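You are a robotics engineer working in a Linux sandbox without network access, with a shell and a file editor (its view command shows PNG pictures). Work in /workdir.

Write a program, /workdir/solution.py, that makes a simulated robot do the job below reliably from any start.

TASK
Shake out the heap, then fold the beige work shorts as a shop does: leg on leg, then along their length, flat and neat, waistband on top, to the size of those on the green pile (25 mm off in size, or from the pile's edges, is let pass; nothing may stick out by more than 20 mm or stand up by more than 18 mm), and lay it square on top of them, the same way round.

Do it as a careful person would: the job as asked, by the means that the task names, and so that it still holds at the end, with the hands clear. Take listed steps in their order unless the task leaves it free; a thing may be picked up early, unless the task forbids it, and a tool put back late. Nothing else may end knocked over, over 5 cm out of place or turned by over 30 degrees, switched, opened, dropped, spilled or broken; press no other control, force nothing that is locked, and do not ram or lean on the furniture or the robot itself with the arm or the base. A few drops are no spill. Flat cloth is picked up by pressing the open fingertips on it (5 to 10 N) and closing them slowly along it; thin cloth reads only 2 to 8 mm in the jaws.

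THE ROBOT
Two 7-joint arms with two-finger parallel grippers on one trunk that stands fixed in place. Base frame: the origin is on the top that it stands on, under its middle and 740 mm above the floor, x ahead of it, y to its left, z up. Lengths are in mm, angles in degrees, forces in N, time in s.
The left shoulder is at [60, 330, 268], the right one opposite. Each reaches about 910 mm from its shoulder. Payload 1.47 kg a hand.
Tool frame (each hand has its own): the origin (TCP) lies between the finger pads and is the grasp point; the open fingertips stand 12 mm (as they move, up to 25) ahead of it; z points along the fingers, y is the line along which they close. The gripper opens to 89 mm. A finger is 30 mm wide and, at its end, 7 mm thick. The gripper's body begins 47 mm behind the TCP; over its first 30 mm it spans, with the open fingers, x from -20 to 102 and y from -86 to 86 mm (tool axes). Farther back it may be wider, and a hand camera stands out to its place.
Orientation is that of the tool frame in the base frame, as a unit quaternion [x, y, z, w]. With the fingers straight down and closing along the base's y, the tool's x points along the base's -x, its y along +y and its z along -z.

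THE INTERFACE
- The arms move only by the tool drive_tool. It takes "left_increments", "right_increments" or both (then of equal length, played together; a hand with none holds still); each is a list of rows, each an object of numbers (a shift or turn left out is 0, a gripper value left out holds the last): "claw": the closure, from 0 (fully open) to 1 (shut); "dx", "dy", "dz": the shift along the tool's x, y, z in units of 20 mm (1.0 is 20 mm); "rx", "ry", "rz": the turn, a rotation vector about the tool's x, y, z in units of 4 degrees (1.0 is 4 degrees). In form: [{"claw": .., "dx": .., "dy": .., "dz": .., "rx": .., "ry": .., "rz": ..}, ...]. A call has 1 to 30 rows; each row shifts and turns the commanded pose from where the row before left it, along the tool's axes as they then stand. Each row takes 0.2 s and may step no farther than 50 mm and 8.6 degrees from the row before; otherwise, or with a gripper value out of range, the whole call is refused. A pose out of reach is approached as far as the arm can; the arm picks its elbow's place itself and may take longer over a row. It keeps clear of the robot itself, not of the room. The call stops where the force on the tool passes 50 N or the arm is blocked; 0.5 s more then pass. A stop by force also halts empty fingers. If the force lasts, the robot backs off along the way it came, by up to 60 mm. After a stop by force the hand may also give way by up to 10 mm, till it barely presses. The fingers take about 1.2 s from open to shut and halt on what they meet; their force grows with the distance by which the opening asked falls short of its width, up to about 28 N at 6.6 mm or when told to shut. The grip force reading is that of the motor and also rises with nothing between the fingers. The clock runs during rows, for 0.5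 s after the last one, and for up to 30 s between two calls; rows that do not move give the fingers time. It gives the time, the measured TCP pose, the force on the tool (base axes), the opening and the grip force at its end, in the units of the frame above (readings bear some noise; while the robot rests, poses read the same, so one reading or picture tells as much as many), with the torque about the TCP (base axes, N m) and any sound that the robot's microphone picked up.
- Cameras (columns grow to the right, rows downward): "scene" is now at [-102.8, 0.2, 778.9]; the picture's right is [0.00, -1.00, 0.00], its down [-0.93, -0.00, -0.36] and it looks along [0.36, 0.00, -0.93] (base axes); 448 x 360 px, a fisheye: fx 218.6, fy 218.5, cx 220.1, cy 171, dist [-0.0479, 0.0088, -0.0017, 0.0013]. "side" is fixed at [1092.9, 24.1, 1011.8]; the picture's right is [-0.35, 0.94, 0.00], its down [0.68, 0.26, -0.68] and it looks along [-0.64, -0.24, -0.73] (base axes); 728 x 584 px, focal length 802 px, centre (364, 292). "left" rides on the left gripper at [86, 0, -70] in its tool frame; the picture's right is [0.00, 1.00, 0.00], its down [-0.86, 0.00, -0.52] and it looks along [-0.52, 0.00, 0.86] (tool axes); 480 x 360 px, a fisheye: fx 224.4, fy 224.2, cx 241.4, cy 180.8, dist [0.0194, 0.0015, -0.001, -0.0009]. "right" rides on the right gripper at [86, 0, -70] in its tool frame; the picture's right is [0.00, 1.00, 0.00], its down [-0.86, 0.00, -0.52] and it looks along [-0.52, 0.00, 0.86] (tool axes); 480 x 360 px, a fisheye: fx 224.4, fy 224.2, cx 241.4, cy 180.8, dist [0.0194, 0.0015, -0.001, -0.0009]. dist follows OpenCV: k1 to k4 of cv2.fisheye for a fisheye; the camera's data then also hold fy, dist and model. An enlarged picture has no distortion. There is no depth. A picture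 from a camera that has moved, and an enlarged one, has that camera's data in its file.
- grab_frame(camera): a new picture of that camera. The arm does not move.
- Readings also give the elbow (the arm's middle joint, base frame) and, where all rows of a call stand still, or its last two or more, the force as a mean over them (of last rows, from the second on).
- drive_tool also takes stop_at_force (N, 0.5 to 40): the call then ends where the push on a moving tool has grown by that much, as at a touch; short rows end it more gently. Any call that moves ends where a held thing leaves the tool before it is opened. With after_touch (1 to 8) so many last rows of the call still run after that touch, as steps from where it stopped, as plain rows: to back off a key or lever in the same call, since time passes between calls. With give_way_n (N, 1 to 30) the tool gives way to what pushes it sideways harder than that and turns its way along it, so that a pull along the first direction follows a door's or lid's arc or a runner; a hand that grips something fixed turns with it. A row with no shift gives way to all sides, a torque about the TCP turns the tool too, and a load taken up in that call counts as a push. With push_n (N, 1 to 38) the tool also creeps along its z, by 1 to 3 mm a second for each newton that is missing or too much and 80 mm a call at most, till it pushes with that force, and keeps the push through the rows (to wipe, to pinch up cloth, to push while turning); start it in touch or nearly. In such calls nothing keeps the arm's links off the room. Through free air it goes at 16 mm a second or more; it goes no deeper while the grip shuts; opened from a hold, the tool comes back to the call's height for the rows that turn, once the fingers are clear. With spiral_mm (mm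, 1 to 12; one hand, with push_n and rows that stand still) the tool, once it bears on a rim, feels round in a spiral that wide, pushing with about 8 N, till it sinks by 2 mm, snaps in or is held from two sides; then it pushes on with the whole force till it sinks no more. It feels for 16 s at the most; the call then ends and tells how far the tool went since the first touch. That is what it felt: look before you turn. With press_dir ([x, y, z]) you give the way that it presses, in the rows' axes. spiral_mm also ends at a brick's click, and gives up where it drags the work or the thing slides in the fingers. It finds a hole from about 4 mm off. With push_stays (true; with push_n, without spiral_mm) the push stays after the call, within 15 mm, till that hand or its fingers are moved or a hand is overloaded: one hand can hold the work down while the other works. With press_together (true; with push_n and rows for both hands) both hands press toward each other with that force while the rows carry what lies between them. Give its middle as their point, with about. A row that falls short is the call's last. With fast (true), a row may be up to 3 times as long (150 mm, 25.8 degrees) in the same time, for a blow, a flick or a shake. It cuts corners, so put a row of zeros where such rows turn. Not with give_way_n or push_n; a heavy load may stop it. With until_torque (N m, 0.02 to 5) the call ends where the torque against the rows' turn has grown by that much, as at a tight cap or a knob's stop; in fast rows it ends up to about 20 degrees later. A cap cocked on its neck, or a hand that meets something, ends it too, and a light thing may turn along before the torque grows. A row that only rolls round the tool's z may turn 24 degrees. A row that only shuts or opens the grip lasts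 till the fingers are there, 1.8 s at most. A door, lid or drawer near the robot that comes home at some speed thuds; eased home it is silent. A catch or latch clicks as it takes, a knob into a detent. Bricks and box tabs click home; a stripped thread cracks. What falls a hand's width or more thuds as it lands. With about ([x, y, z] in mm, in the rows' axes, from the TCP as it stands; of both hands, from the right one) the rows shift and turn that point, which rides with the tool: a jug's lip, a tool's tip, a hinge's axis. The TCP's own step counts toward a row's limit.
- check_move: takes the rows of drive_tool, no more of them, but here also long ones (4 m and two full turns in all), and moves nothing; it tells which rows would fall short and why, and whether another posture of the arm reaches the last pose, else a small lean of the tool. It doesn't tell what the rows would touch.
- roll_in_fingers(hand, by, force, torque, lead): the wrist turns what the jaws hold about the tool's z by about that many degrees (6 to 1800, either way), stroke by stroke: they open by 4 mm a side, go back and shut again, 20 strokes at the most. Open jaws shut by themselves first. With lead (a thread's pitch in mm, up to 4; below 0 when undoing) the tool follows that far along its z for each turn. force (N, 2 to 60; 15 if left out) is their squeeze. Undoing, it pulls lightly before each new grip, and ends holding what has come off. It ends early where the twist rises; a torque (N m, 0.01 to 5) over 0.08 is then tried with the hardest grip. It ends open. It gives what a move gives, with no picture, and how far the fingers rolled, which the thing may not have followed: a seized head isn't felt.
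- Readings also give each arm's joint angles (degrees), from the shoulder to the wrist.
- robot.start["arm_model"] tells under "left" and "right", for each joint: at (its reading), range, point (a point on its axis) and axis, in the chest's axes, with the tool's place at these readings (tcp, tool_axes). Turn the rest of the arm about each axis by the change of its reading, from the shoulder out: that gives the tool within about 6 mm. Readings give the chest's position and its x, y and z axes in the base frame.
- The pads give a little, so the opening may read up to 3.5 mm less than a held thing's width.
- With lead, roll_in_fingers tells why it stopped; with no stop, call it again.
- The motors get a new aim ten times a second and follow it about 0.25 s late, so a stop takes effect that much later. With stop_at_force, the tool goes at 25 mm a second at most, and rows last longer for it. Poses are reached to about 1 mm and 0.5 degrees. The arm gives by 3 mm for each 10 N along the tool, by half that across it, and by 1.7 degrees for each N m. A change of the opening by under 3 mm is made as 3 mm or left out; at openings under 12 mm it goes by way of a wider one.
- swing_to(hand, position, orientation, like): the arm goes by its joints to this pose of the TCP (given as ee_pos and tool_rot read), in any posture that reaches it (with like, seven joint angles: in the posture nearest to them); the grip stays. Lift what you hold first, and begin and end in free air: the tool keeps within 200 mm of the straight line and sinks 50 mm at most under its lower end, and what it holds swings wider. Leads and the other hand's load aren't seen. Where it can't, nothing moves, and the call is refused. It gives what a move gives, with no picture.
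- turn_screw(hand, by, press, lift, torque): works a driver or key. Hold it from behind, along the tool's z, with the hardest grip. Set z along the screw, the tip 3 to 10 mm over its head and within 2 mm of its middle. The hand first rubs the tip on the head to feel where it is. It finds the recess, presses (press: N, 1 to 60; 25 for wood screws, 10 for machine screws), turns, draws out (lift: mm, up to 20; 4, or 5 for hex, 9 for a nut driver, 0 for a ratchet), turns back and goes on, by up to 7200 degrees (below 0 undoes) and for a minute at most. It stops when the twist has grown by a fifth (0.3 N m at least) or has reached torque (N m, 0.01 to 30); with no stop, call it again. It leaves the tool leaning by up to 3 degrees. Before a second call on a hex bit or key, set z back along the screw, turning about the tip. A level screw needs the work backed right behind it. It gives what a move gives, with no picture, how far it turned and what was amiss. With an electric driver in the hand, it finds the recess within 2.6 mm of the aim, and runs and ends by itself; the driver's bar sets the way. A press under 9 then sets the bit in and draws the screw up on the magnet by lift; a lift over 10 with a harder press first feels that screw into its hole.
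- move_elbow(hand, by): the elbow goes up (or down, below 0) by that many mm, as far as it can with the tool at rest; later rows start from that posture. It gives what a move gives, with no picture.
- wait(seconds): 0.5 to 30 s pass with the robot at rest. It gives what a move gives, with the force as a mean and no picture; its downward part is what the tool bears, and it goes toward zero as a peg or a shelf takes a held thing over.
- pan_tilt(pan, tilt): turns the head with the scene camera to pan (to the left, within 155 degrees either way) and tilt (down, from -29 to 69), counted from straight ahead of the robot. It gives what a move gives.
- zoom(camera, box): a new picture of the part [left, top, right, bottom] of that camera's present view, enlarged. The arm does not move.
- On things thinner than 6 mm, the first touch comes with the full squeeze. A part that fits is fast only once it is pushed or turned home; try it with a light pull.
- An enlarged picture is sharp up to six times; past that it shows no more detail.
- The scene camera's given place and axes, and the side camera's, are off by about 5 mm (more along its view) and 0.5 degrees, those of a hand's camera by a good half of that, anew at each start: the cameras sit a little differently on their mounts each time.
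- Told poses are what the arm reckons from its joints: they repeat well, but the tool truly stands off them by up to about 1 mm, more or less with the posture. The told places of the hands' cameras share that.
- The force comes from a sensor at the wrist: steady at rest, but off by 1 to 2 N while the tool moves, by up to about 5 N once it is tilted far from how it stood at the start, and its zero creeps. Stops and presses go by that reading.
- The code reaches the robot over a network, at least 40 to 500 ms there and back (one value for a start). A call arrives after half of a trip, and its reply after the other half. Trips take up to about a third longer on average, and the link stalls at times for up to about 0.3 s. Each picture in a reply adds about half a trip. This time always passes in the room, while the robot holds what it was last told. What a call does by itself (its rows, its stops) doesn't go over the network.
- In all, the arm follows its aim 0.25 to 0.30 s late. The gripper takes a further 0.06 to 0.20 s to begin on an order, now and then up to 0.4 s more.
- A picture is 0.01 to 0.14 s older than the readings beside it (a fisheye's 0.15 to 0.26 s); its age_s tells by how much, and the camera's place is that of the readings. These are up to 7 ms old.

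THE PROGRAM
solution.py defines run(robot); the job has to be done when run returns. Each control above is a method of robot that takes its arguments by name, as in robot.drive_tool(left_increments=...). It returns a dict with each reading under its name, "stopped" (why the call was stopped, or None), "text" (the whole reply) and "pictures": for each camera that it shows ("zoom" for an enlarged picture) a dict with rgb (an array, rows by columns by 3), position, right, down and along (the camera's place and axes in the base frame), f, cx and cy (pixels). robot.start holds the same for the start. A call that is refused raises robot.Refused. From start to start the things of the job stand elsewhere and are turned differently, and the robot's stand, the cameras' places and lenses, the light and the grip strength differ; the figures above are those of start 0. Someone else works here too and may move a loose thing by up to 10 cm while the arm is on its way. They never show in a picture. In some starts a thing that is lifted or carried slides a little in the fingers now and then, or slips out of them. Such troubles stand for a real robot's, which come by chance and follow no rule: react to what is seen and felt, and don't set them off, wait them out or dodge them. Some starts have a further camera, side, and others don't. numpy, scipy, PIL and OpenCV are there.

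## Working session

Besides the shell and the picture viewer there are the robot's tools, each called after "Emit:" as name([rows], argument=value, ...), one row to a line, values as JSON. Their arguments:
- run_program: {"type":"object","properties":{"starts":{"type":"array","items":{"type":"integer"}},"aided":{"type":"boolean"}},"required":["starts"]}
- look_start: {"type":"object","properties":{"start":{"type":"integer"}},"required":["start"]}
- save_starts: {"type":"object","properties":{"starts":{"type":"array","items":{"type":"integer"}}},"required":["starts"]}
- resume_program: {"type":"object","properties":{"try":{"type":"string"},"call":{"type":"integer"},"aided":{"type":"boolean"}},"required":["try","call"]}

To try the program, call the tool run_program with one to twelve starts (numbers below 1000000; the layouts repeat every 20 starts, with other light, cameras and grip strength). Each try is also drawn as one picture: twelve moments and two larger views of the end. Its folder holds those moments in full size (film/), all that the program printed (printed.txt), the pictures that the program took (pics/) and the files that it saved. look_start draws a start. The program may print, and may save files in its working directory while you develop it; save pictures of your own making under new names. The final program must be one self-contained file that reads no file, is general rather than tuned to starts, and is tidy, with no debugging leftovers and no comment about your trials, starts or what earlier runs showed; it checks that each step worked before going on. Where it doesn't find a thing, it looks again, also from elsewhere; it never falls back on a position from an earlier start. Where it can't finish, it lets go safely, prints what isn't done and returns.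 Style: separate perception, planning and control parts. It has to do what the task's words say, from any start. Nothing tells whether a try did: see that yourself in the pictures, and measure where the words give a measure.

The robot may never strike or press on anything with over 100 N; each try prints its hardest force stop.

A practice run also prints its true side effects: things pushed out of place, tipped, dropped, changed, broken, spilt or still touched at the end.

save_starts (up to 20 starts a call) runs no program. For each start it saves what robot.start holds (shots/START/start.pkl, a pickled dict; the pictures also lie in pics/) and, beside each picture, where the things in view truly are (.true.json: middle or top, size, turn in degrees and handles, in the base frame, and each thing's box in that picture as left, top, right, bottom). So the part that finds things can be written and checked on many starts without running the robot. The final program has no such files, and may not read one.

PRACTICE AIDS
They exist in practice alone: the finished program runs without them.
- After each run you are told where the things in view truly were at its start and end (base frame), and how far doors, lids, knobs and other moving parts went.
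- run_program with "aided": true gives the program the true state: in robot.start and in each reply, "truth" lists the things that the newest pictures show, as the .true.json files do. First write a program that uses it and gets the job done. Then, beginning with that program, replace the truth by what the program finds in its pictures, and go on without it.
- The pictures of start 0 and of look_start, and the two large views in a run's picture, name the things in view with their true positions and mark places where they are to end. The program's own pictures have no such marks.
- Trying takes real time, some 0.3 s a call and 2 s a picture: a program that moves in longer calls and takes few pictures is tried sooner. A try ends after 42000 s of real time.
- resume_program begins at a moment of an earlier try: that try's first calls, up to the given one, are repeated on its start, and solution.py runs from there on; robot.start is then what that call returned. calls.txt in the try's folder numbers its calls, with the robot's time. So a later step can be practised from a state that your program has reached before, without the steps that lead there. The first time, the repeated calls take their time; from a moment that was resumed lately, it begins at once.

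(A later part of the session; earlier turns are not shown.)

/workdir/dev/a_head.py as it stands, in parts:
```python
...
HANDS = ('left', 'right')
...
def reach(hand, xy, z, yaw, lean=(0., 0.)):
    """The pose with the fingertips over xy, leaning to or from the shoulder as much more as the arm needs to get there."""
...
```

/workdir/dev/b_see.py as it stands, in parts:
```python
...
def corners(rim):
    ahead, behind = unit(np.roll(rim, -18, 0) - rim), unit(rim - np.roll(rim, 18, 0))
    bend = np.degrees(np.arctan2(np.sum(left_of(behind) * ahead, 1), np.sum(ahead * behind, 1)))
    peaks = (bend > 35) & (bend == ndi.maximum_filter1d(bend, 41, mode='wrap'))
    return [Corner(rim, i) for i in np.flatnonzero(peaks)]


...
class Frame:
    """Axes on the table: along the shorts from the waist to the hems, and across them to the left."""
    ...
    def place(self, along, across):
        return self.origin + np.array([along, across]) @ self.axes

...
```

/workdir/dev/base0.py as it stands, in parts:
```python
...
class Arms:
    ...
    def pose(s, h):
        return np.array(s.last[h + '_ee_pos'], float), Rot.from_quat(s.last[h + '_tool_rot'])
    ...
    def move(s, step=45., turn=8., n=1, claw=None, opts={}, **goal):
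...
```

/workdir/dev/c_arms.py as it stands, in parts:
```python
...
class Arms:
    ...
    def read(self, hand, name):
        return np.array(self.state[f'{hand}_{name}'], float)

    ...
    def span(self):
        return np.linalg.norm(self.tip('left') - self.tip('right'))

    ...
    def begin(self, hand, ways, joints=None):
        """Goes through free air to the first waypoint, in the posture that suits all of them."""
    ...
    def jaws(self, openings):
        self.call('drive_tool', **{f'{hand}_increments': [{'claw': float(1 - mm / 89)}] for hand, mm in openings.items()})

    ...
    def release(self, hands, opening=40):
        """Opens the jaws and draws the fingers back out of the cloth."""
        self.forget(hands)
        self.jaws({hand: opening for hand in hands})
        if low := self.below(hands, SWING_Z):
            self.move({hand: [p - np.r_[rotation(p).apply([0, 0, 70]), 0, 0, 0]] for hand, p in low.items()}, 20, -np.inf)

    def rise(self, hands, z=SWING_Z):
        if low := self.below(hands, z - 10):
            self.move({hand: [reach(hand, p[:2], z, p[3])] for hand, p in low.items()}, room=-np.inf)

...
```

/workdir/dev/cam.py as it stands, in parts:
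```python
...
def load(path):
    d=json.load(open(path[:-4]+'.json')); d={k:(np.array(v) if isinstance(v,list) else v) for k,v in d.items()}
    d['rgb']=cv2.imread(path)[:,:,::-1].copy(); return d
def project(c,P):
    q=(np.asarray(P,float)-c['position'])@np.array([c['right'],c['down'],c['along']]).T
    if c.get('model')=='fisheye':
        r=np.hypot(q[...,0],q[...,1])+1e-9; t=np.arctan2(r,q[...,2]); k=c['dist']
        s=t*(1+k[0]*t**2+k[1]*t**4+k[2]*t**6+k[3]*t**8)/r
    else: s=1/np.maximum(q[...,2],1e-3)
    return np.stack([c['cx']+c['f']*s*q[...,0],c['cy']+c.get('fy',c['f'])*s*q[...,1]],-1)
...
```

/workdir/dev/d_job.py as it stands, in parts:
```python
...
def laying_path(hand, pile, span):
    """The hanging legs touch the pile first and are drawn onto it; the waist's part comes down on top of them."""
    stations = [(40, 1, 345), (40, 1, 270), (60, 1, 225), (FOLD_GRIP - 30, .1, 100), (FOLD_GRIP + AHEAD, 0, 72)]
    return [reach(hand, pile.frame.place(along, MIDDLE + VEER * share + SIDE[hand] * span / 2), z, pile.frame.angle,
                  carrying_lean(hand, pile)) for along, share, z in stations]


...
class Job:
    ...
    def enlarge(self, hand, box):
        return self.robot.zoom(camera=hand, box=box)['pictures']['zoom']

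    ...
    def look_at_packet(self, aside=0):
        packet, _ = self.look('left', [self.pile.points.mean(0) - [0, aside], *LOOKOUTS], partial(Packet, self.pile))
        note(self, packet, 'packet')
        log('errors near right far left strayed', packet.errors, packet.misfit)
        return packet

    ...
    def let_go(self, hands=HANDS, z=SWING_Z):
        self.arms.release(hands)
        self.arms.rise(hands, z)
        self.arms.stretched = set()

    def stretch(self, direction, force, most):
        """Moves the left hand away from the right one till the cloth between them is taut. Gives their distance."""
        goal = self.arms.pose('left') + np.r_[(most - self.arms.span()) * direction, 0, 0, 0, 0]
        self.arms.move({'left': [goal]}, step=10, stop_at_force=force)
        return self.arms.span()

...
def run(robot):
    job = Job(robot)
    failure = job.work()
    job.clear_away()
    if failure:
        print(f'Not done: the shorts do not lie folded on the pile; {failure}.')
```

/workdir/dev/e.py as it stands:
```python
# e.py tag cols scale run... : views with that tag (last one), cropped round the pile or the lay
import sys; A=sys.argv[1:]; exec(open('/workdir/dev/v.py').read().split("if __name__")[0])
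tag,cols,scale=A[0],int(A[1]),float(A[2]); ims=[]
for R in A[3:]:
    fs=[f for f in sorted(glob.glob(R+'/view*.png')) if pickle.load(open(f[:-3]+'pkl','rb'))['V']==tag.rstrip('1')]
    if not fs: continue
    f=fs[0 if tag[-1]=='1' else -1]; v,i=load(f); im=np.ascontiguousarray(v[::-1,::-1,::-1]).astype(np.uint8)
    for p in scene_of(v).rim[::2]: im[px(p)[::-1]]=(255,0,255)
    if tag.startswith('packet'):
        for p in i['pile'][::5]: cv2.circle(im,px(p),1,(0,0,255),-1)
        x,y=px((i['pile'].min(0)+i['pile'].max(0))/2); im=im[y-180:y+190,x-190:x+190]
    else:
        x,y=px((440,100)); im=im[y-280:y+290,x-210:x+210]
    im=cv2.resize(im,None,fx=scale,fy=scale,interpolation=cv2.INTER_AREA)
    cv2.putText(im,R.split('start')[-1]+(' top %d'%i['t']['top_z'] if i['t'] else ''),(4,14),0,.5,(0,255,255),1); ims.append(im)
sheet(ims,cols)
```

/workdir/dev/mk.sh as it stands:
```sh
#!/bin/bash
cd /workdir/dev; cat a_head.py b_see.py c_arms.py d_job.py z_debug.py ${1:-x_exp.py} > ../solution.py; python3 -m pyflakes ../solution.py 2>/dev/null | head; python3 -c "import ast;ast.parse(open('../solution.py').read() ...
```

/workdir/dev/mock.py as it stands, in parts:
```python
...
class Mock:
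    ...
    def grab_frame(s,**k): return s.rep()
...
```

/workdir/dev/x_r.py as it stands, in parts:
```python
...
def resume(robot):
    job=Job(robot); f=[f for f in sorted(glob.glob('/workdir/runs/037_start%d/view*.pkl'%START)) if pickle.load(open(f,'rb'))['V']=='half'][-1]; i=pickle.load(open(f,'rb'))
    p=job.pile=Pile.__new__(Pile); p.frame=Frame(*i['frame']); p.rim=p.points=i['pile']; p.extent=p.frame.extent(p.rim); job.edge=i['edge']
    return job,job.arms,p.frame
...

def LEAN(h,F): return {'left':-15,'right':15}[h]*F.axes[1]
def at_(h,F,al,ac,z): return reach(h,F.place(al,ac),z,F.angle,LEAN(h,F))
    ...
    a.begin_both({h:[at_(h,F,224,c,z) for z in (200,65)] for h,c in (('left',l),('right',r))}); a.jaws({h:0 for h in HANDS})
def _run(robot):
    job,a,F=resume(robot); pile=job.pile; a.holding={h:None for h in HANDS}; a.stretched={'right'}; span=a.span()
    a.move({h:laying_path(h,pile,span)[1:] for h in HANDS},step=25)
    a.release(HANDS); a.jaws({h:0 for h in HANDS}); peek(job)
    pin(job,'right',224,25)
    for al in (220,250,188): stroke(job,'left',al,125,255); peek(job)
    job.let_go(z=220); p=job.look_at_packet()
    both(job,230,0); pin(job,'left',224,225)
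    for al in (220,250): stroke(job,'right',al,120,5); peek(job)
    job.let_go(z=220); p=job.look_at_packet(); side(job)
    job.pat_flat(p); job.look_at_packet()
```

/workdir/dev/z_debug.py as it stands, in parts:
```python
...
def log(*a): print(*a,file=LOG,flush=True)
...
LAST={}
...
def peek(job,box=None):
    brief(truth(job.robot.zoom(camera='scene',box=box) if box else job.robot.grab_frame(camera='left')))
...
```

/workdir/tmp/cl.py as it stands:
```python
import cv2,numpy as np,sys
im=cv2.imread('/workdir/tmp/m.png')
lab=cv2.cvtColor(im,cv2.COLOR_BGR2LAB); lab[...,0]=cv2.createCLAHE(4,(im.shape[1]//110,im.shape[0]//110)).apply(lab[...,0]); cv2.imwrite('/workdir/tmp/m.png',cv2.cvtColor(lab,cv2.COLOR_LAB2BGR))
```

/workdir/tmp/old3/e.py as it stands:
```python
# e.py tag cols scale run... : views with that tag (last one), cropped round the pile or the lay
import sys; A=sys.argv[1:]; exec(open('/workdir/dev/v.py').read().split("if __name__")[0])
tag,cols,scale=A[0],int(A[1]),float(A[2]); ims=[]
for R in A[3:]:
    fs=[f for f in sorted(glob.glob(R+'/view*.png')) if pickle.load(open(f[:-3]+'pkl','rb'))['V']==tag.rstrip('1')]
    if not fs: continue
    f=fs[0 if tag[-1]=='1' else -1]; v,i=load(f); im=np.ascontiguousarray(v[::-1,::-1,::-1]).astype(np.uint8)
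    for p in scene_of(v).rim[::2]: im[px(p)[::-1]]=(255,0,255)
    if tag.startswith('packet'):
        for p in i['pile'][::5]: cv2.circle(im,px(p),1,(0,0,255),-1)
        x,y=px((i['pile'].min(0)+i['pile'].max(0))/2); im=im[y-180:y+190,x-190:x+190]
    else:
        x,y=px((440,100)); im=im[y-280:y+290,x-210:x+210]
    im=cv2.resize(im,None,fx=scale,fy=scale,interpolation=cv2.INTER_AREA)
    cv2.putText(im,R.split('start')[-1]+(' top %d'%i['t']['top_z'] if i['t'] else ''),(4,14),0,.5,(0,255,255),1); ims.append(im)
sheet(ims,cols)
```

```bash
cd /workdir; cat runs/040_start102/log.txt | sed 's/ |.* gap/ gap/; s/r=[0-9]* //; s/^   own.*top/   top/; s/ corners.*//; s/ g[0-9]* m[0-9]*//g' | head -75 | cut -c1-170; python3 dev/v.py 3 .6 runs/040_start102/view0[123].png
```

```text
t=297.6 drive L[473, 523, 73, 2, 1, -25] F[-0.2 -1.7  1.1] w4.0 R[482, 284, 73, 3, 5, 14] F[-0.8  1.5  0.8] w10.0  gap 102
t=299.0 drive L[473, 523, 73, 2, 1, -25] F[ 0.  -0.1  0.5] w39.5 R[482, 283, 73, 3, 5, 14] F[-0.1 -0.8  0.1] w40.0  gap 102
t=300.5 drive L[471, 553, 136, 2, 1, -25] F[-0.3  0.  -0.8] w40.0 R[474, 266, 140, 3, 5, 14] F[-0.3 -0.5 -0.5] w40.0  gap 150
t=302.2 drive L[471, 552, 136, 2, 1, -25] F[-0.1  0.1 -0.8] w0.0 R[475, 267, 140, 3, 5, 14] F[-0.1 -0.3 -0.1] w0.0  gap 149
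   top 76.0
t=303.8 drive L[471, 552, 136, 2, 1, -25] F[-0.1  0.1 -0.8] w0.0 R[478, 296, 70, 2, 2, 18] F[-0.1 -0.8  0.7] w0.0  gap 143
t=305.5 drive L[471, 552, 136, 2, 1, -25] F[-0.1  0.  -0.9] w0.0 R[478, 299, 65, 2, 2, 18] F[-1.  -2.5  5. ] w0.0  gap 143
t=307.4 drive L[470, 410, 68, 3, 1, -15] F[-0.3  0.2  3. ] w0.0 R[479, 300, 64, 2, 2, 19] F[-1.1 -2.8  6.3] w0.0  gap 3
t=310.8 drive L[466, 532, 65, 2, 1, -16] F[ 0.5 -8.  12.1] w0.0 R[478, 302, 56, 2, 2, 18] F[-2.3 -4.7  6.7] w0.0  gap 86
t=312.1 drive L[461, 545, 111, 3, 1, -14] F[ 0.   0.  -0.4] w0.0 R[478, 302, 56, 2, 2, 18] F[-2.2 -4.5  6.9] w0.0  gap 108
   top 86.0
t=314.1 drive L[500, 412, 69, 3, 1, -15] F[-0.7  0.1  4.7] w0.0 R[478, 302, 56, 2, 2, 18] F[-1.7 -3.2  6.6] w0.0  gap 21
t=317.6 drive L[496, 534, 64, 2, 1, -15] F[ 0.6 -7.  11. ] w0.0 R[478, 302, 56, 2, 2, 18] F[-1.5 -3.1  6.4] w0.0  gap 90
t=318.7 drive L[490, 547, 110, 3, 1, -15] F[ 0.   0.  -0.5] w0.0 R[478, 302, 56, 2, 1, 18] F[-3.  -5.6  7.3] w0.0  gap 111
   top 84.0
t=320.7 drive L[438, 408, 68, 3, 1, -15] F[0.  0.1 0. ] w0.0 R[478, 302, 56, 2, 2, 18] F[-2.3 -4.6  7.1] w0.0  gap 24
t=324.2 drive L[434, 535, 62, 2, 1, -15] F[-0.3 -6.3 10.4] w0.0 R[478, 302, 56, 2, 2, 18] F[-2.6 -5.   7.2] w0.0  gap 94
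t=325.2 drive L[430, 541, 111, 3, 1, -15] F[-0.2  0.  -0.2] w0.0 R[478, 302, 56, 2, 2, 18] F[-1.5 -3.1  6.8] w0.0  gap 110
   top 88.0
t=326.9 drive L[430, 540, 111, 3, 0, -15] F[ 0.   0.  -0.1] w40.0 R[478, 302, 52, 2, 2, 18] F[-0.5  0.2  2.3] w41.2  gap 110
t=328.4 drive L[429, 558, 178, 3, 1, -15] F[-0.1  0.2 -0.2] w40.0 R[476, 280, 117, 2, 2, 18] F[-0.4 -0.7 -0.4] w40.0  gap 148
t=329.6 drive L[428, 558, 220, 3, 0, 0] F[-1.   0.5  0.2] w40.0 R[472, 274, 220, 2, 10, 14] F[-0.1 -0.4 -0.7] w40.0  gap 118
t=332.2 swing L[429, 558, 220, 3, 0, 0] F[-0.2  0.1  0.1] w40.0 R[249, -335, 851, 0, 70, 0] F[-0.5  0.7 -0.6] w40.0  gap 436
t=334.2 swing L[281, 415, 490, 0, 15, 0] F[-0.5  0.1 -0.4] w40.0 R[250, -335, 851, 0, 70, 0] F[-0.5  0.6 -0.8] w40.0  gap 436
t=335.9 drive L[282, 415, 490, 0, 15, 0] F[-0.4 -0.1 -0.2] w80.0 R[250, -335, 851, 0, 70, 0] F[-0.6  0.6 -0.8] w40.0  gap 436
VIEW 1 packet t=336
   top 89.0
errors near right far left strayed [ 14.2 118.6  34.7  80.2   3.7] 118.55979791726487
pair_room [70.  70.  56.9] {'left': array([-30.7,   3. ,   0. , 117.7,  14.3,  67.1, -34.6]), 'right': array([ 29.8,  51.1,  41.4,  61.7, -25.2,  60.2,  61.5])}
t=341.7 swing L[282, 415, 490, 0, 15, 0] F[-0.4 -0.1 -0.3] w80.0 R[478, 272, 200, 2, 2, 18] F[-0.2 -0.7 -0.3] w40.0  gap 238
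t=343.6 swing L[469, 516, 200, 3, 1, -15] F[-0.1  0.  -0.3] w80.0 R[479, 272, 201, 2, 2, 18] F[-0.2 -0.5 -0.3] w40.0  gap 97
t=345.4 drive L[469, 515, 200, 2, 1, -15] F[-0.1  0.  -0.3] w0.0 R[479, 272, 201, 2, 1, 18] F[-0.1 -0.5 -0.2] w0.0  gap 97
t=346.7 drive L[468, 510, 71, 3, 1, -15] F[-0.2 -0.5  0.9] w0.0 R[479, 272, 201, 2, 1, 18] F[-0.1 -0.4  0. ] w0.0  gap 146
t=348.4 drive L[469, 509, 63, 2, 1, -15] F[-2.7 -0.4  7.6] w0.0 R[479, 272, 201, 2, 1, 18] F[-0.2 -0.5  0. ] w0.0  gap 143
t=350.4 drive L[469, 508, 63, 3, 1, -15] F[-2.2  0.5  7.9] w0.0 R[465, 383, 67, 3, 12, 37] F[-0.5 -0.6 -0.5] w0.0  gap 26
t=353.5 drive L[469, 508, 63, 3, 1, -15] F[-2.   0.4  7.8] w0.0 R[477, 285, 54, 2, -1, 15] F[-0.2 -0.1  0. ] w0.0  gap 74
t=354.5 drive L[469, 508, 63, 3, 1, -15] F[-2.3  0.4  7.9] w0.0 R[475, 276, 114, 3, 0, 16] F[ 0.1 -0.7 -0.4] w0.0  gap 96
   top 86.0
t=356.8 drive L[469, 508, 63, 3, 1, -15] F[-2.   0.3  7.8] w0.0 R[493, 385, 69, 2, 16, 43] F[-0.5 -0.7 -0.5] w0.0  gap 26
t=360.0 drive L[469, 508, 63, 3, 1, -15] F[-2.1  0.4  7.7] w0.0 R[507, 286, 56, 3, 2, 19] F[-0.3 -0.7  0. ] w0.0  gap 82
t=361.1 drive L[469, 508, 63, 3, 1, -15] F[-2.   0.2  7.9] w0.0 R[504, 277, 114, 3, 2, 19] F[-0.2 -0.9 -0.6] w0.0  gap 103
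   top 86.0
t=362.9 drive L[469, 506, 60, 3, 1, -15] F[-0.5 -1.9  3.5] w40.8 R[504, 277, 114, 3, 2, 19] F[ 0.  -0.5 -0.2] w40.0  gap 102
t=364.4 drive L[468, 526, 127, 3, 1, -15] F[ 0.1 -0.1 -0.2] w40.0 R[501, 255, 180, 3, 2, 19] F[-0.1 -0.7 -0.4] w40.0  gap 138
t=366.5 drive L[468, 525, 220, 3, 0, 0] F[-0.2  0.  -0.1] w40.0 R[498, 249, 220, 3, 9, 13] F[ 0.  -0.4  0. ] w40.0  gap 105
t=369.1 swing L[468, 525, 220, 3, 0, 0] F[-0.2  0.   0. ] w40.0 R[249, -335, 849, 0, 70, 0] F[-0.2  0.8 -0.9] w40.0  gap 436
t=370.9 swing L[281, 415, 491, 0, 15, 0] F[-0.9 -0.2  0.1] w40.0 R[249, -335, 849, 0, 70, 0] F[-0.3  0.6 -0.8] w40.0  gap 420
t=372.5 drive L[282, 414, 490, 0, 15, 0] F[-0.3 -0.2 -0.1] w80.0 R[249, -335, 849, 0, 70, 0] F[-0.4  0.5 -0.8] w40.0  gap 420
VIEW 2 packet t=372
   top 88.0
errors near right far left strayed [ 13.5 117.8  35.   80.2   2.7] 117.8415027616077
t=376.4 swing L[330, 470, 400, 0, 0, 0] F[-0.1  0.   0.4] w80.0 R[250, -335, 849, 0, 70, 0] F[-0.3  0.7 -1. ] w40.0  gap 413
t=379.9 swing L[330, 470, 400, 0, 0, 0] F[-0.1 -0.1  0.3] w80.0 R[405, 46, 190, -87, -3, 55] F[-0.4 -1.2 -0.3] w40.0  gap 336
t=381.5 drive L[330, 470, 400, 0, 0, 0] F[-0.1 -0.1  0.4] w80.0 R[405, 46, 190, -87, -3, 55] F[-0.2 -1.2 -0.3] w88.8  gap 336
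t=382.6 drive L[330, 470, 400, 0, 0, 0] F[ 0.  -0.1  0.2] w80.0 R[406, 46, 115, -88, -2, 55] F[-0.3 -1.  -0.3] w88.8  gap 292
SNAP raw 88.0
cam [410.5 -60.7  84.3]
t=384.1 drive L[330, 470, 400, 0, 0, 0] F[-0.1 -0.1  0.3] w80.0 R[405, 45, 221, -88, -2, 55] F[-0.4 -0.9 -0.6] w88.8  gap 343
t=386.7 swing L[330, 470, 400, 0, 0, 0] F[ 0.  -0.4  0.2] w80.0 R[250, -335, 850, 0, 70, 0] F[-0.4  0.5 -1. ] w88.8  gap 413
t=388.6 swing L[547, 421, 196, 3, 0, 0] F[ 0.  -0.1  0.3] w80.0 R[250, -335, 850, 0, 70, 0] F[-0.3  0.5 -1. ] w88.8  gap 436
t=390.2 drive L[546, 421, 196, 3, 0, 0] F[-0.1 -0.2 -0.1] w20.5 R[250, -335, 850, 0, 70, 0] F[-0.4  0.6 -0.9] w88.8  gap 436
t=391.5 drive L[547, 422, 96, 2, 0, 0] F[-0.2  0.   0.1] w20.5 R[250, -335, 850, 0, 70, 0] F[-0.5  0.4 -0.9] w88.8  gap 436
t=395.4 drive L[542, 510, 96, 3, 0, 0] F[-0.1  0.   0.2] w20.5 R[250, -335, 850, 0, 70, 0] F[-0.4  0.6 -0.9] w88.8  gap 436
t=399.1 drive L[537, 643, 96, 2, 0, 0] F[-0.2  0.3  0. ] w20.5 R[250, -335, 850, 0, 70, 0] F[-0.2  0.4 -0.8] w88.8  gap 436
t=399.9 drive L[504, 643, 96, 3, 0, 0] F[-0.1  0.2  0.4] w20.5 R[250, -335, 850, 0, 70, 0] F[-0.3  0.3 -0.8] w88.8  gap 436
t=404.2 drive L[508, 554, 96, 3, 0, 0] F[ 0.  -0.2  0.2] w20.5 R[250, -335, 850, 0, 70, 0] F[-0.5  0.3 -0.7] w88.8  gap 436
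t=408.1 drive L[513, 419, 95, 3, 0, 0] F[ 0.6 -0.1  0.2] w20.5 R[250, -335, 850, 0, 70, 0] F[-0.4  0.5 -0.7] w88.8  gap 436
t=409.0 drive L[481, 419, 96, 3, 0, 0] F[-0.4 -0.3  0.4] w20.5 R[250, -335, 850, 0, 70, 0] F[-0.4  0.4 -0.8] w88.8  gap 436
t=413.2 drive L[478, 504, 96, 2, 0, 0] F[-0.1 -0.2  0.2] w18.8 R[250, -335, 850, 0, 70, 0] F[-0.4  0.5 -0.9] w88.8  gap 436
t=416.9 drive L[472, 632, 95, 3, 0, 0] F[-0.3  0.  -0.1] w18.8 R[250, -335, 850, 0, 70, 0] F[-0.3  0.4 -0.8] w88.8  gap 436
   top 82.0
t=418.0 drive L[439, 619, 96, 3, 0, 0] F[0.1 0.  0.1] w18.8 R[250, -335, 850, 0, 70, 0] F[-0.3  0.4 -0.7] w88.8  gap 436
t=422.9 drive L[444, 518, 98, 3, 0, 0] F[ 0.1 -0.2  0.2] w18.8 R[250, -335, 850, 0, 70, 0] F[-0.4  0.5 -0.9] w88.8  gap 436
t=426.7 drive L[448, 416, 95, 3, 0, 0] F[ 0.1 -0.1  0.2] w18.8 R[250, -335, 850, 0, 70, 0] F[-0.3  0.5 -0.8] w88.8  gap 436
t=427.6 drive L[415, 416, 96, 3, 0, 0] F[ 0.3 -0.3  0.3] w18.8 R[250, -335, 850, 0, 70, 0] F[-0.2  0.4 -0.7] w88.8  gap 436
```

View /workdir/tmp/m.png

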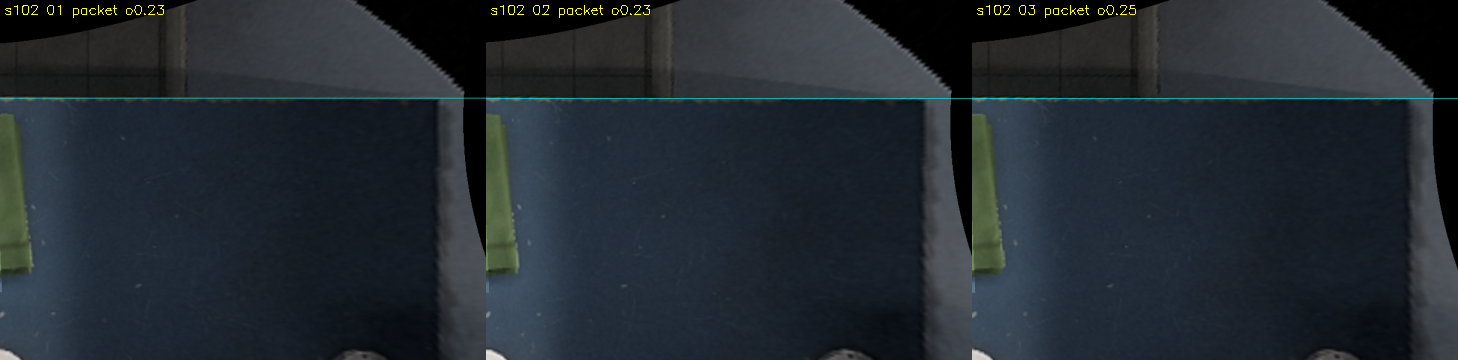

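```bash
cd /workdir; python3 - <<'E'
s=open('dev/x_r.py').read()
s=s[:s.index('def _run')]
s+='''
def brush(job,h,al,c0,c1,z=70,al1=None):
    a=job.arms; F=job.pile.frame; al1=al1 or al
    a.move({h:[at_(h,F,al,c0,115),at_(h,F,al,c0,z)]}); a.move({h:[at_(h,F,(al+al1)/2,(c0+c1)/2,z)]},step=15); a.move({h:[at_(h,F,al1,c1,z)]},step=15); a.move({h:[at_(h,F,al1,c1,115)]})
def _run(robot):
    job,a,F=resume(robot); pile=job.pile; a.holding={h:None for h in HANDS}; a.stretched={'right'}; span=a.span()
    a.move({h:laying_path(h,pile,span)[1:] for h in HANDS},step=25)
    a.release(['left']); a.jaws({'left':0}); peek(job)
    for al in (222,250): brush(job,'left',al,125,285,71); peek(job)
    job.let_go(z=220); p=job.look_at_packet()
'''
open('dev/x_r.py','w').write(s)
E
dev/mk.sh x_r.py
```

```text
(no output)
```

Emit:
resume_program(try="037_start102", call=180, aided=true)

```text
start 102: the program crashed; ended at 311 s after 11 calls; force stops 0; side effects: work shorts is still touched; picture: runs/041_start102/film.png
truly, at the start (base frame, mm): beige work shorts middle [338.0, -270.0, 30.0], its own corners (two of the hem, then the upper outer ends) [[388.0, -273.0, 1.0], [369.0, -163.0, 1.0], [251.0, -155.0, 4.0], [244.0, -299.0, 3.0]], the middle of its top edge [304.0, -193.0, 1.0], 19% lying open
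truly, at the end (base frame, mm): beige work shorts middle [402.0, 424.0, 44.0], its own corners (two of the hem, then the upper outer ends) [[344.0, 563.0, 34.0], [306.0, 575.0, 36.0], [265.0, 495.0, 38.0], [280.0, 456.0, 54.0]], the middle of its top edge [272.0, 309.0, 34.0], 30% lying open; folded green shorts middle [390.0, 431.0, 24.0], turned 95.0 degrees; folded green shorts middle [397.0, 430.0, 8.0], turned 92.0 degrees; duster middle [116.0, 554.0, 19.0], its own corners [[198.0, 500.0, 4.0], [130.0, 561.0, 1.0], [146.0, 602.0, 25.0], [34.0, 445.0, 2.0]], 28% lying open
Traceback (most recent call last):
  File "solution.py", line 1345, in run
    try: _run(robot)
         ~~~~^^^^^^^
  File "solution.py", line 1389, in _run
    for al in (222,250): brush(job,'left',al,125,285,71); peek(job)
                         ~~~~~^^^^^^^^^^^^^^^^^^^^^^^^^^
  File "solution.py", line 1384, in brush
    a.move({h:[at_(h,F,al,c0,115),at_(h,F,al,c0,z)]}); a.move({h:[at_(h,F,(al+al1)/2,(c0+c1)/2,z)]},step=15); a.move({h:[at_(h,F,al1,c1,z)]},step=15); a.move({h:[at_(h,F,al1,c1,115)]})
    ~~~~~~^^^^^^^^^^^^^^^^^^^^^^^^^^^^^^^^^^^^^^^^^^^
  File "solution.py", line 647, in move
    raise Setback(f'the {hand} arm fell short')
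<run_path>.Setback: the left arm fell short
```

Emit:
resume_program(try="037_start114", call=219, aided=true)

```text
start 114: the program crashed; ended at 406 s after 8 calls; force stops 0; side effects: work shorts is still touched; picture: runs/042_start114/film.png
truly, at the start (base frame, mm): beige work shorts middle [471.0, -200.0, 30.0], its own corners (two of the hem, then the upper outer ends) [[519.0, -214.0, 1.0], [528.0, -103.0, 1.0], [415.0, -67.0, 4.0], [374.0, -205.0, 3.0]], the middle of its top edge [458.0, -117.0, 1.0], 19% lying open
truly, at the end (base frame, mm): beige work shorts middle [434.0, 479.0, 46.0], its own corners (two of the hem, then the upper outer ends) [[374.0, 590.0, 33.0], [320.0, 583.0, 16.0], [375.0, 492.0, 40.0], [297.0, 504.0, 51.0]], the middle of its top edge [338.0, 338.0, 61.0], 27% lying open; folded green shorts middle [424.0, 453.0, 24.0], turned 92.0 degrees; folded green shorts middle [432.0, 455.0, 8.0], turned 89.0 degrees; duster middle [166.0, 554.0, 19.0], its own corners [[248.0, 499.0, 4.0], [180.0, 561.0, 1.0], [196.0, 603.0, 25.0], [84.0, 445.0, 2.0]], 28% lying open
Traceback (most recent call last):
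  File "solution.py", line 1345, in run
    try: _run(robot)
         ~~~~^^^^^^^
  File "solution.py", line 1389, in _run
    for al in (222,250): brush(job,'left',al,125,285,71); peek(job)
                         ~~~~~^^^^^^^^^^^^^^^^^^^^^^^^^^
  File "solution.py", line 1384, in brush
    a.move({h:[at_(h,F,al,c0,115),at_(h,F,al,c0,z)]}); a.move({h:[at_(h,F,(al+al1)/2,(c0+c1)/2,z)]},step=15); a.move({h:[at_(h,F,al1,c1,z)]},step=15); a.move({h:[at_(h,F,al1,c1,115)]})
                                                                                                              ~~~~~~^^^^^^^^^^^^^^^^^^^^^^^^^^^^^^^^^
  File "solution.py", line 640, in move
    self.check_hold()
    ~~~~~~~~~~~~~~~^^
  File "solution.py", line 619, in check_hold
    raise Setback(f'the {empty[0]} hand has lost the shorts')
<run_path>.Setback: the right hand has lost the shorts
```

```bash
cd /workdir; cat > tmp/lg.sh <<'E'
sed 's/ |.* gap/ gap/; s/r=[0-9]* //; s/^   own.*top/   top/; s/ corners.*//; s/ m-\?[0-9]* / /g' $1/log.txt | grep -v "swing\|pair_room" | cut -c1-170
E
sh tmp/lg.sh runs/041_start102; sh tmp/lg.sh runs/042_start114; python3 dev/e.py packet1 4 1.15 runs/037_start102 runs/041_start102 runs/037_start114 runs/042_start114; python3 tmp/cl.py
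```

```text
t=297.6 drive L[473, 522, 73, 2, 1, -25] F[-0.7 -1.3  2.2] w4.0 g28 R[482, 284, 73, 3, 5, 14] F[-1.1  1.2  0.5] w10.0 g22  gap 101
t=299.1 drive L[472, 523, 73, 2, 1, -25] F[-0.2 -0.3  0.3] w39.5 g0 R[482, 283, 73, 3, 5, 14] F[-0.8  0.1  0.4] w10.0 g22  gap 103
t=300.6 drive L[471, 552, 136, 2, 1, -25] F[-0.1 -0.1 -0.8] w40.0 g0 R[482, 284, 73, 3, 5, 14] F[-0.9  0.   0.4] w10.0 g22  gap 149
t=302.0 drive L[471, 552, 136, 2, 1, -25] F[-0.3 -0.1 -0.8] w0.0 g22 R[482, 284, 73, 3, 5, 14] F[-0.9  0.2  0.2] w10.0 g22  gap 149
   top 81.0
t=303.9 drive L[471, 410, 71, 2, 0, -15] F[ 0.  -0.1  0.6] w0.0 g23 R[482, 284, 73, 3, 5, 14] F[-0.8  0.4  0.5] w10.0 g22  gap -6
t=305.8 drive L[468, 488, 71, 2, 1, -16] F[ 0.2 -6.9  2.2] w0.0 g23 R[480, 286, 74, 3, 5, 14] F[-0.9  4.9  0.6] w10.0 g23  gap 51
t=307.6 drive L[465, 561, 71, 2, 0, -16] F[  1.6 -18.8   1.7] w0.0 g23 R[477, 293, 77, 3, 5, 16] F[-1.5 15.5  0.5] w10.5 g24  gap 119
t=308.7 drive L[464, 566, 111, 3, 1, -15] F[  1.9 -23.   -3.5] w0.0 g22 R[475, 297, 82, 3, 5, 16] F[-2.  21.4  2.6] w10.8 g25  gap 124
   top 93.0
t=310.6 drive L[500, 429, 70, 3, 1, -13] F[-0.5  0.1 -0.1] w0.0 g22 R[482, 283, 73, 3, 6, 14] F[-0.8  1.   0.4] w9.5 g22  gap 16
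t=395.8 drive L[515, 535, 73, 0, 0, -25] F[-1.9 -2.3  4.5] w5.2 g28 R[507, 303, 73, 0, 10, 21] F[-0.1  2.7  0.7] w2.3 g28  gap 106
t=397.9 drive L[514, 535, 73, 0, 0, -25] F[-0.5 -0.8  2.4] w40.0 g0 R[506, 303, 73, 0, 10, 21] F[-0.3  1.8  0.9] w2.3 g28  gap 106
t=399.3 drive L[514, 566, 137, 0, 0, -25] F[-0.2  0.4  1.1] w40.0 g0 R[506, 303, 73, 0, 10, 21] F[-0.3  1.7  0.9] w2.3 g28  gap 151
t=400.7 drive L[514, 565, 135, 0, 0, -25] F[-0.2  0.5  1.1] w0.0 g21 R[506, 303, 73, 0, 10, 21] F[-0.2  1.7  1. ] w2.3 g28  gap 150
   top 86.0
t=402.5 drive L[507, 428, 72, -1, 0, -15] F[-0.8 -0.4  2.6] w0.0 g22 R[506, 303, 73, 0, 10, 21] F[0.  1.9 0.9] w2.3 g28  gap -3
t=404.4 drive L[508, 500, 71, -1, 0, -16] F[  0.5 -14.5   3.5] w0.0 g21 R[503, 310, 75, 0, 10, 22] F[-0.3 13.5  0.9] w3.2 g28  gap 52
t=406.3 drive L[506, 597, 72, 0, 0, -14] F[ 0.  -0.2  1.8] w0.0 g21 R[506, 303, 72, 0, 10, 21] F[0.1 0.9 0.7] w0.0 g19 stopped in row 6 (right hand): the held thing left 
```

View /workdir/tmp/m.png

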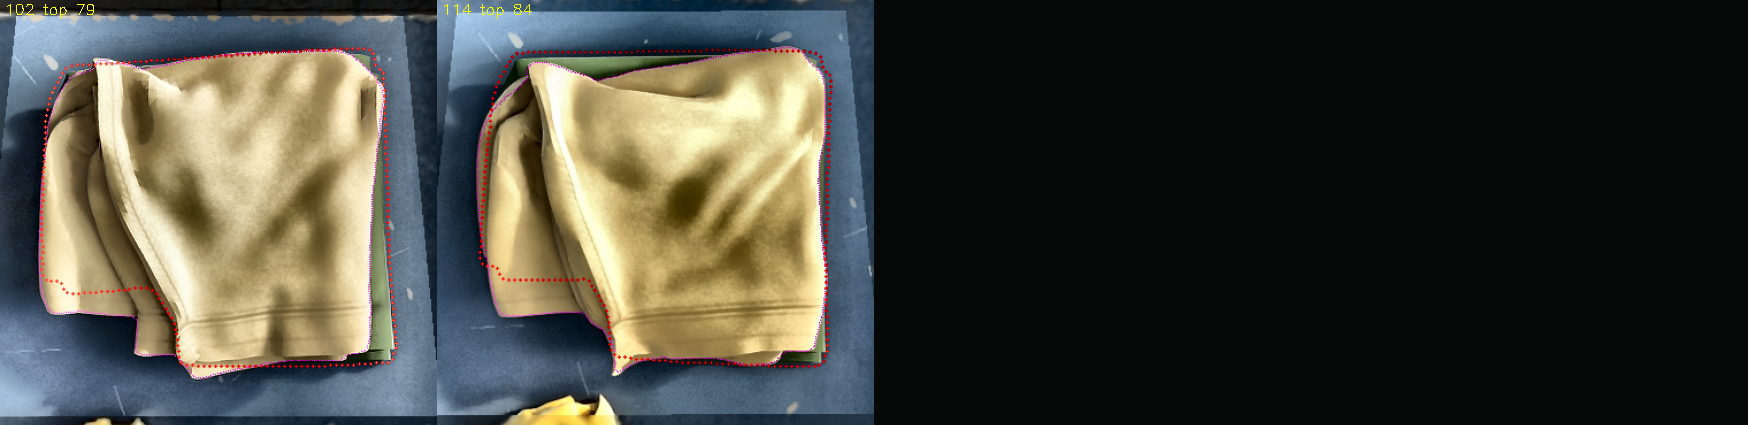

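```bash
cd /workdir; python3 - <<'E'
s=open('dev/x_r.py').read()
s=s[:s.index('def brush')]
s+='''
def vpats(job,packet,alongs=None):
    a=job.arms; F=job.pile.frame; near,right,far,_=packet.extent
    P=lambda xy,z: reach('left',xy,z,F.angle)
    a.begin('left',[P(F.place(far-12,120),200),P(F.place(far-12,250),58),P(F.place(20,20),58)]); a.jaws({'left':20})
    for i,along in enumerate(np.linspace(far-12,near+22,9)):
        width=np.interp(along,(near,far-50),(160,245))
        places=[F.place(along,right+c) for c in np.linspace(22,width,6 if i<3 else 5 if i<6 else 4)][::(-1)**i]
        for k in range(0,len(places),3): a.move({'left':[P(xy,z) for xy in places[k:k+3] for z in (108,108,59,59,59,108,108)]},step=49.9)
        peek(job)
    a.rise(['left'],220)
def _run(robot):
    job,a,F=resume(robot); pile=job.pile; a.holding={h:None for h in HANDS}; a.stretched={'right'}; span=a.span()
    a.move({h:laying_path(h,pile,span)[1:] for h in HANDS},step=25)
    job.let_go(z=220); p=job.look_at_packet(); vpats(job,p); job.look_at_packet()
'''
open('dev/x_r.py','w').write(s)
E
dev/mk.sh x_r.py
```

```text
(no output)
```

Emit:
resume_program(try="037_start102", call=180, aided=true)

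```text
start 102: the program ran to its end; ended at 402 s after 43 calls; force stops 0; side effects: none; picture: runs/043_start102/film.png
truly, at the start (base frame, mm): beige work shorts middle [338.0, -270.0, 30.0], its own corners (two of the hem, then the upper outer ends) [[388.0, -273.0, 1.0], [369.0, -163.0, 1.0], [251.0, -155.0, 4.0], [244.0, -299.0, 3.0]], the middle of its top edge [304.0, -193.0, 1.0], 19% lying open
truly, at the end (base frame, mm): beige work shorts middle [398.0, 419.0, 42.0], its own corners (two of the hem, then the upper outer ends) [[345.0, 563.0, 34.0], [305.0, 575.0, 36.0], [264.0, 496.0, 38.0], [260.0, 446.0, 41.0]], the middle of its top edge [267.0, 309.0, 34.0], 31% lying open
```

```bash
cd /workdir; sh tmp/lg.sh runs/043_start102 | grep -v "^t="; python3 - <<'E'
import subprocess,cv2,numpy as np
ims=[]
for tag,r in (('packet1','043'),('packet','043'),('packet','037'),('packet','038')):
    subprocess.run(['python3','dev/e.py',tag,'1','1.15','runs/%s_start102'%r]); ims.append(cv2.imread('tmp/m.png'))
cv2.imwrite('tmp/m.png',np.hstack(ims))
E
python3 tmp/cl.py
```

```text
VIEW 1 packet t=309
   top 76.0
errors near right far left strayed [-4.7  0.5  0.9  2.8  0. ] 5.560860283400334
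   top 72.0
   top 69.0
   top 68.0
   top 67.0
   top 67.0
   top 67.0
   top 67.0
   top 67.0
   top 67.0
VIEW 2 packet t=400
   top 67.0
errors near right far left strayed [-3.5 -0.2  1.3  2.5  0. ] 4.787495549994297
```

View /workdir/tmp/m.png

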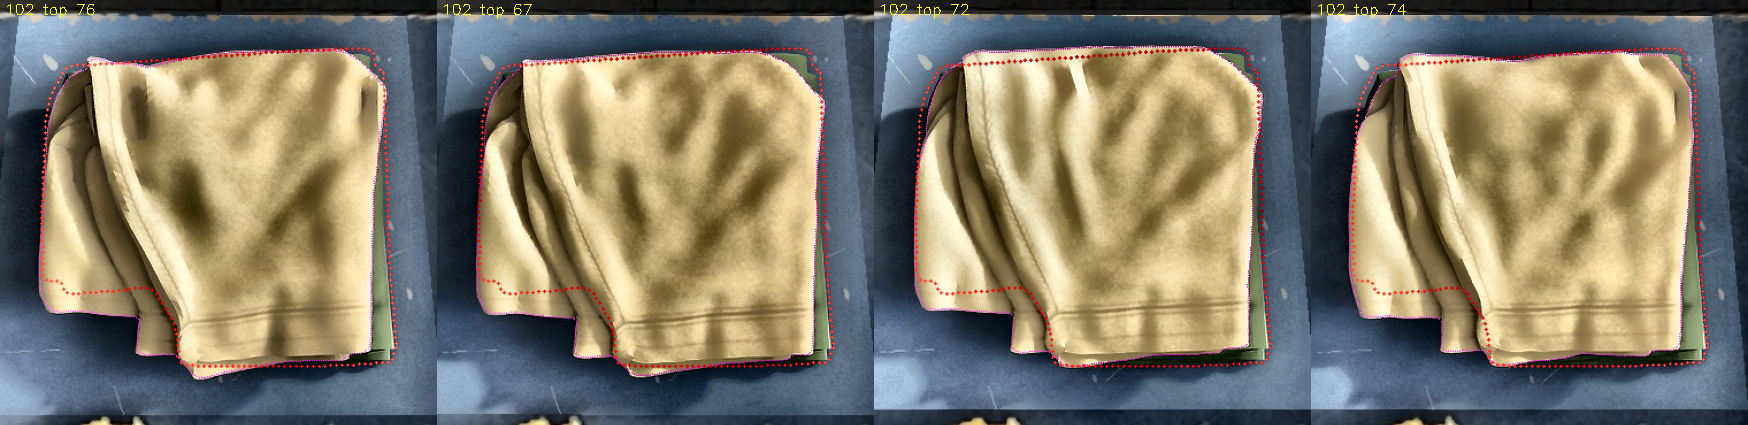

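```bash
cd /workdir; python3 - <<'E'
s=open('dev/x_r.py').read()
s=s[:s.index('def LEAN')]
s+='''
def stereo(job,tag):
    a=job.arms; F=job.pile.frame; out=[]
    W=lambda c:pose(F.place(185,c)-[110,0],330,0,(25,0))
    a.begin('left',[W(50),W(210)]); a.jaws({'left':89})
    for c in (50,130,210):
        a.move({'left':[W(c)]}); wide=job.robot.grab_frame(camera='left')['pictures']['left']
        uv=project(wide,np.array([F.place(s,k) for s in (90,290) for k in (-10,270)]),55)
        out.append(job.enlarge('left',np.r_[uv.min(0),uv.max(0)].round().astype(int).tolist()))
    pickle.dump((out,F.origin,F.angle,LAST.get('beige')),open('stereo_%s.pkl'%tag,'wb'))
def vpats(job,packet,offs,cs,z0=59,dwell=3,opening=20):
    a=job.arms; F=job.pile.frame; near,right,far,_=packet.extent
    P=lambda xy,z: reach('left',xy,z,F.angle)
    a.begin('left',[P(F.place(far-12,120),200),P(F.place(far-12,250),58),P(F.place(20,20),58)]); a.jaws({'left':opening})
    for i,off in enumerate(offs):
        places=[F.place(far-off,right+c) for c in cs][::(-1)**i]
        for k in range(0,len(places),3):
            try: a.move({'left':[P(xy,z) for xy in places[k:k+3] for z in (z0+49,z0+49,*[z0]*dwell,z0+49,z0+49)]},step=49.9)
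            except Setback as e: log('HARD',e); a.rise(['left'])
            peek(job)
    a.rise(['left'],220)
def _run(robot):
    job,a,F=resume(robot); pile=job.pile; a.holding={h:None for h in HANDS}; a.stretched={'right'}; span=a.span()
    a.move({h:laying_path(h,pile,span)[1:] for h in HANDS},step=25)
    job.let_go(z=220); p=job.look_at_packet(); stereo(job,'a')
    vpats(job,p,(12,42,72,102),np.linspace(22,245,6)); stereo(job,'b'); log('SECOND')
    vpats(job,p,(87,57,27),np.linspace(10,250,6),z0=56,opening=0); stereo(job,'c'); job.look_at_packet()
'''
open('dev/x_r.py','w').write(s)
E
dev/mk.sh x_r.py
```

```text
(no output)
```

Emit:
resume_program(try="037_start102", call=180, aided=true)

```text
start 102: the program ran to its end; ended at 426 s after 80 calls; force stops 0; side effects: none; picture: runs/044_start102/film.png
truly, at the start (base frame, mm): beige work shorts middle [338.0, -270.0, 30.0], its own corners (two of the hem, then the upper outer ends) [[388.0, -273.0, 1.0], [369.0, -163.0, 1.0], [251.0, -155.0, 4.0], [244.0, -299.0, 3.0]], the middle of its top edge [304.0, -193.0, 1.0], 19% lying open
truly, at the end (base frame, mm): beige work shorts middle [405.0, 419.0, 43.0], its own corners (two of the hem, then the upper outer ends) [[351.0, 563.0, 34.0], [311.0, 574.0, 38.0], [269.0, 494.0, 38.0], [269.0, 442.0, 44.0]], the middle of its top edge [280.0, 307.0, 34.0], 31% lying open
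```

```bash
cd /workdir; sh tmp/lg.sh runs/044_start102 | grep -v "^t=" | tr '\n' ' '; cat > tmp/st.py <<'E'
import sys,pickle,time
A=sys.argv[1:]
exec(open('/workdir/dev/a_head.py').read()+open('/workdir/dev/b_see.py').read())
def height(pics,F,S=np.arange(95,285,1.),C=np.arange(-5,265,1.),Z=np.arange(30,96,1.),win=5):
    xy=F.origin+np.stack(np.meshgrid(S,C,indexing='ij'),-1)@F.axes
    L=[np.log(p['rgb'].mean(-1,dtype=np.float32)+8) for p in pics]; costs=[]
    for z in Z:
        w=[]
        for p,l in zip(pics,L):
            uv=project(p,xy,z).astype(np.float32); k=cv2.remap(l,uv[...,0],uv[...,1],cv2.INTER_LINEAR)
            k=cv2.GaussianBlur(k,(0,0),.8)-cv2.GaussianBlur(k,(0,0),5); w.append(k/np.sqrt(cv2.GaussianBlur(k*k,(0,0),win)+1e-6))
        costs.append(cv2.GaussianBlur(w[0]*w[1]+w[1]*w[2]+w[0]*w[2],(0,0),win)/3)
    costs=np.array(costs); uv=project(pics[1],xy,55).astype(np.float32)
    return Z[costs.argmax(0)],costs.max(0),cv2.remap(pics[1]['rgb'],uv[...,0],uv[...,1],cv2.INTER_LINEAR)
rows=[]
for f in A:
    pics,o,an,t=pickle.load(open(f,'rb')); h,c,im=height(pics,Frame(o,an)); print(f,pics[0]['rgb'].shape,t['top_z'],np.percentile(c,[10,50,90]),np.percentile(h[c>.5],[50,90,99,100]))
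    col=cv2.applyColorMap(np.clip((h-35)*255/50,0,255).astype(np.uint8),cv2.COLORMAP_JET); col[c<.3]=0
    rows.append(np.vstack([im[::-1,::-1,::-1],col[::-1,::-1]]))
cv2.imwrite('/workdir/tmp/m.png',cv2.resize(np.hstack(rows),None,fx=2,fy=2))
E
python3 tmp/st.py runs/044_start102/stereo_?.pkl
```

```text
VIEW 1 packet t=309    top 79.0 errors near right far left strayed [-4.5  2.  -0.1  2.3  0. ] 4.48877446620585    top 79.0    top 75.0    top 70.0    top 69.0    top 69.0    top 66.0    top 67.0    top 67.0 SECOND    top 67.0    top 66.0    top 65.0    top 65.0    top 66.0    top 65.0 VIEW 2 packet t=424    top 65.0 errors near right far left strayed [4.1 1.8 8.3 1.2 0. ] 8.314881495707482 runs/044_start102/stereo_a.pkl (480, 480, 3) 79.0 [0.39280798 0.74054226 1.02369826] [61. 76. 94. 95.]
runs/044_start102/stereo_b.pkl (480, 480, 3) 67.0 [0.43818576 0.76196933 1.03159244] [54. 65. 95. 95.]
runs/044_start102/stereo_c.pkl (480, 480, 3) 65.0 [0.43089275 0.74675289 1.02151395] [53. 62. 95. 95.]
```

View /workdir/tmp/m.png

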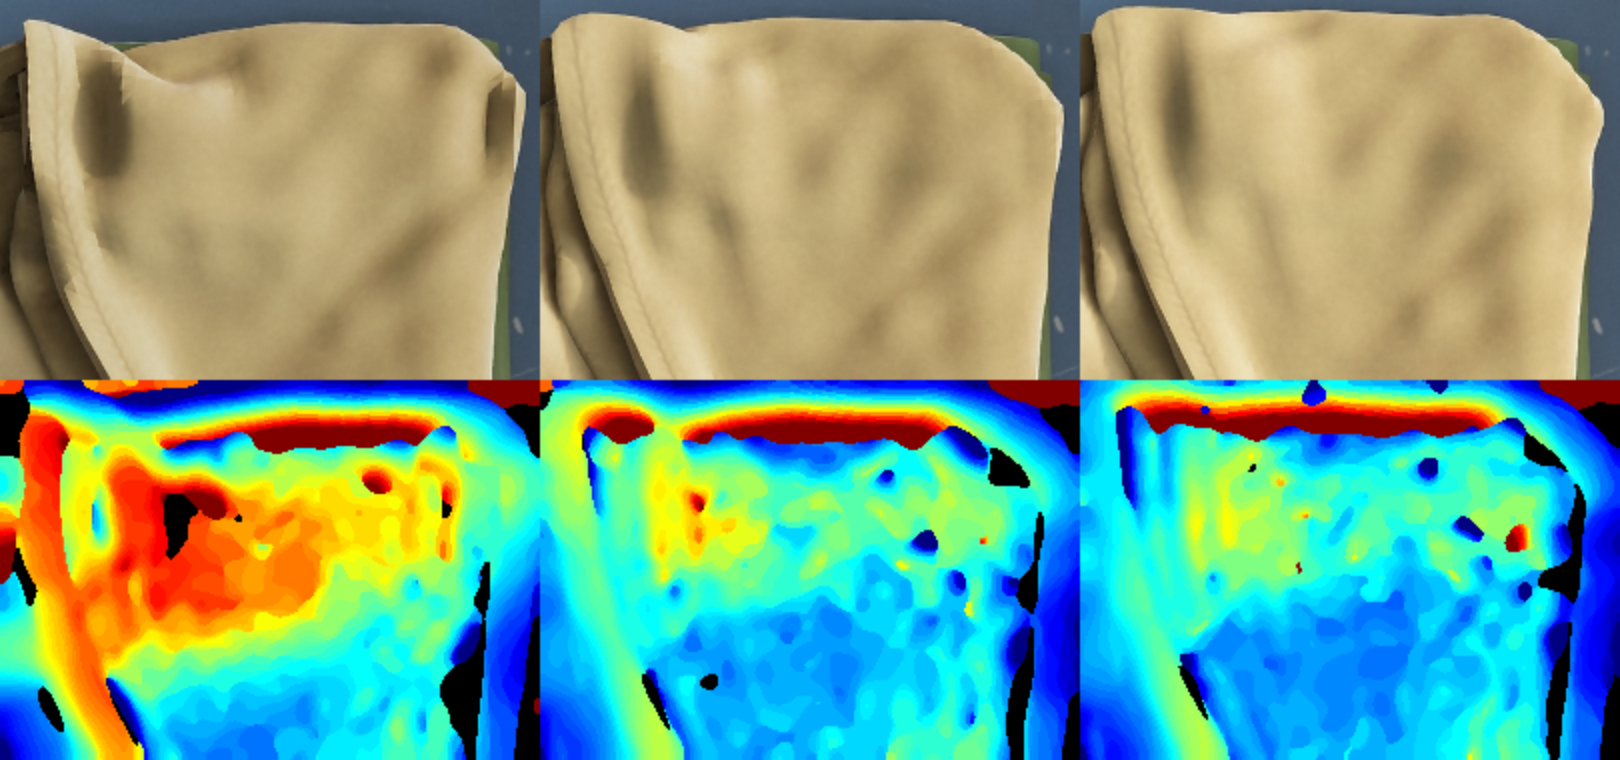

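```bash
cd /workdir; python3 - <<'E'
s=open('dev/x_r.py').read()
s=s[:s.index('def _run')]
s+='''
def carrying_lean(hand, pile): return {'left': -50, 'right': 30}[hand] * pile.frame.axes[1]
def _run(robot):
    job,a,F=resume(robot); pile=job.pile; a.holding={h:None for h in HANDS}; a.stretched={'right'}; span=a.span()
    a.move({h:laying_path(h,pile,span-6)[:1] for h in HANDS})
    s2=job.stretch(F.axes[1],2.5,span+30)-4; log('span',span,s2)
    a.move({h:laying_path(h,pile,s2)[1:] for h in HANDS},step=25)
    a.release(HANDS,18); job.let_go(z=220); p=job.look_at_packet(); stereo(job,'a')
    vpats(job,p,(102,72,42,12),np.linspace(22,245,6)); stereo(job,'b'); job.look_at_packet()
'''
open('dev/x_r.py','w').write(s)
E
dev/mk.sh x_r.py
```

```text
(no output)
```

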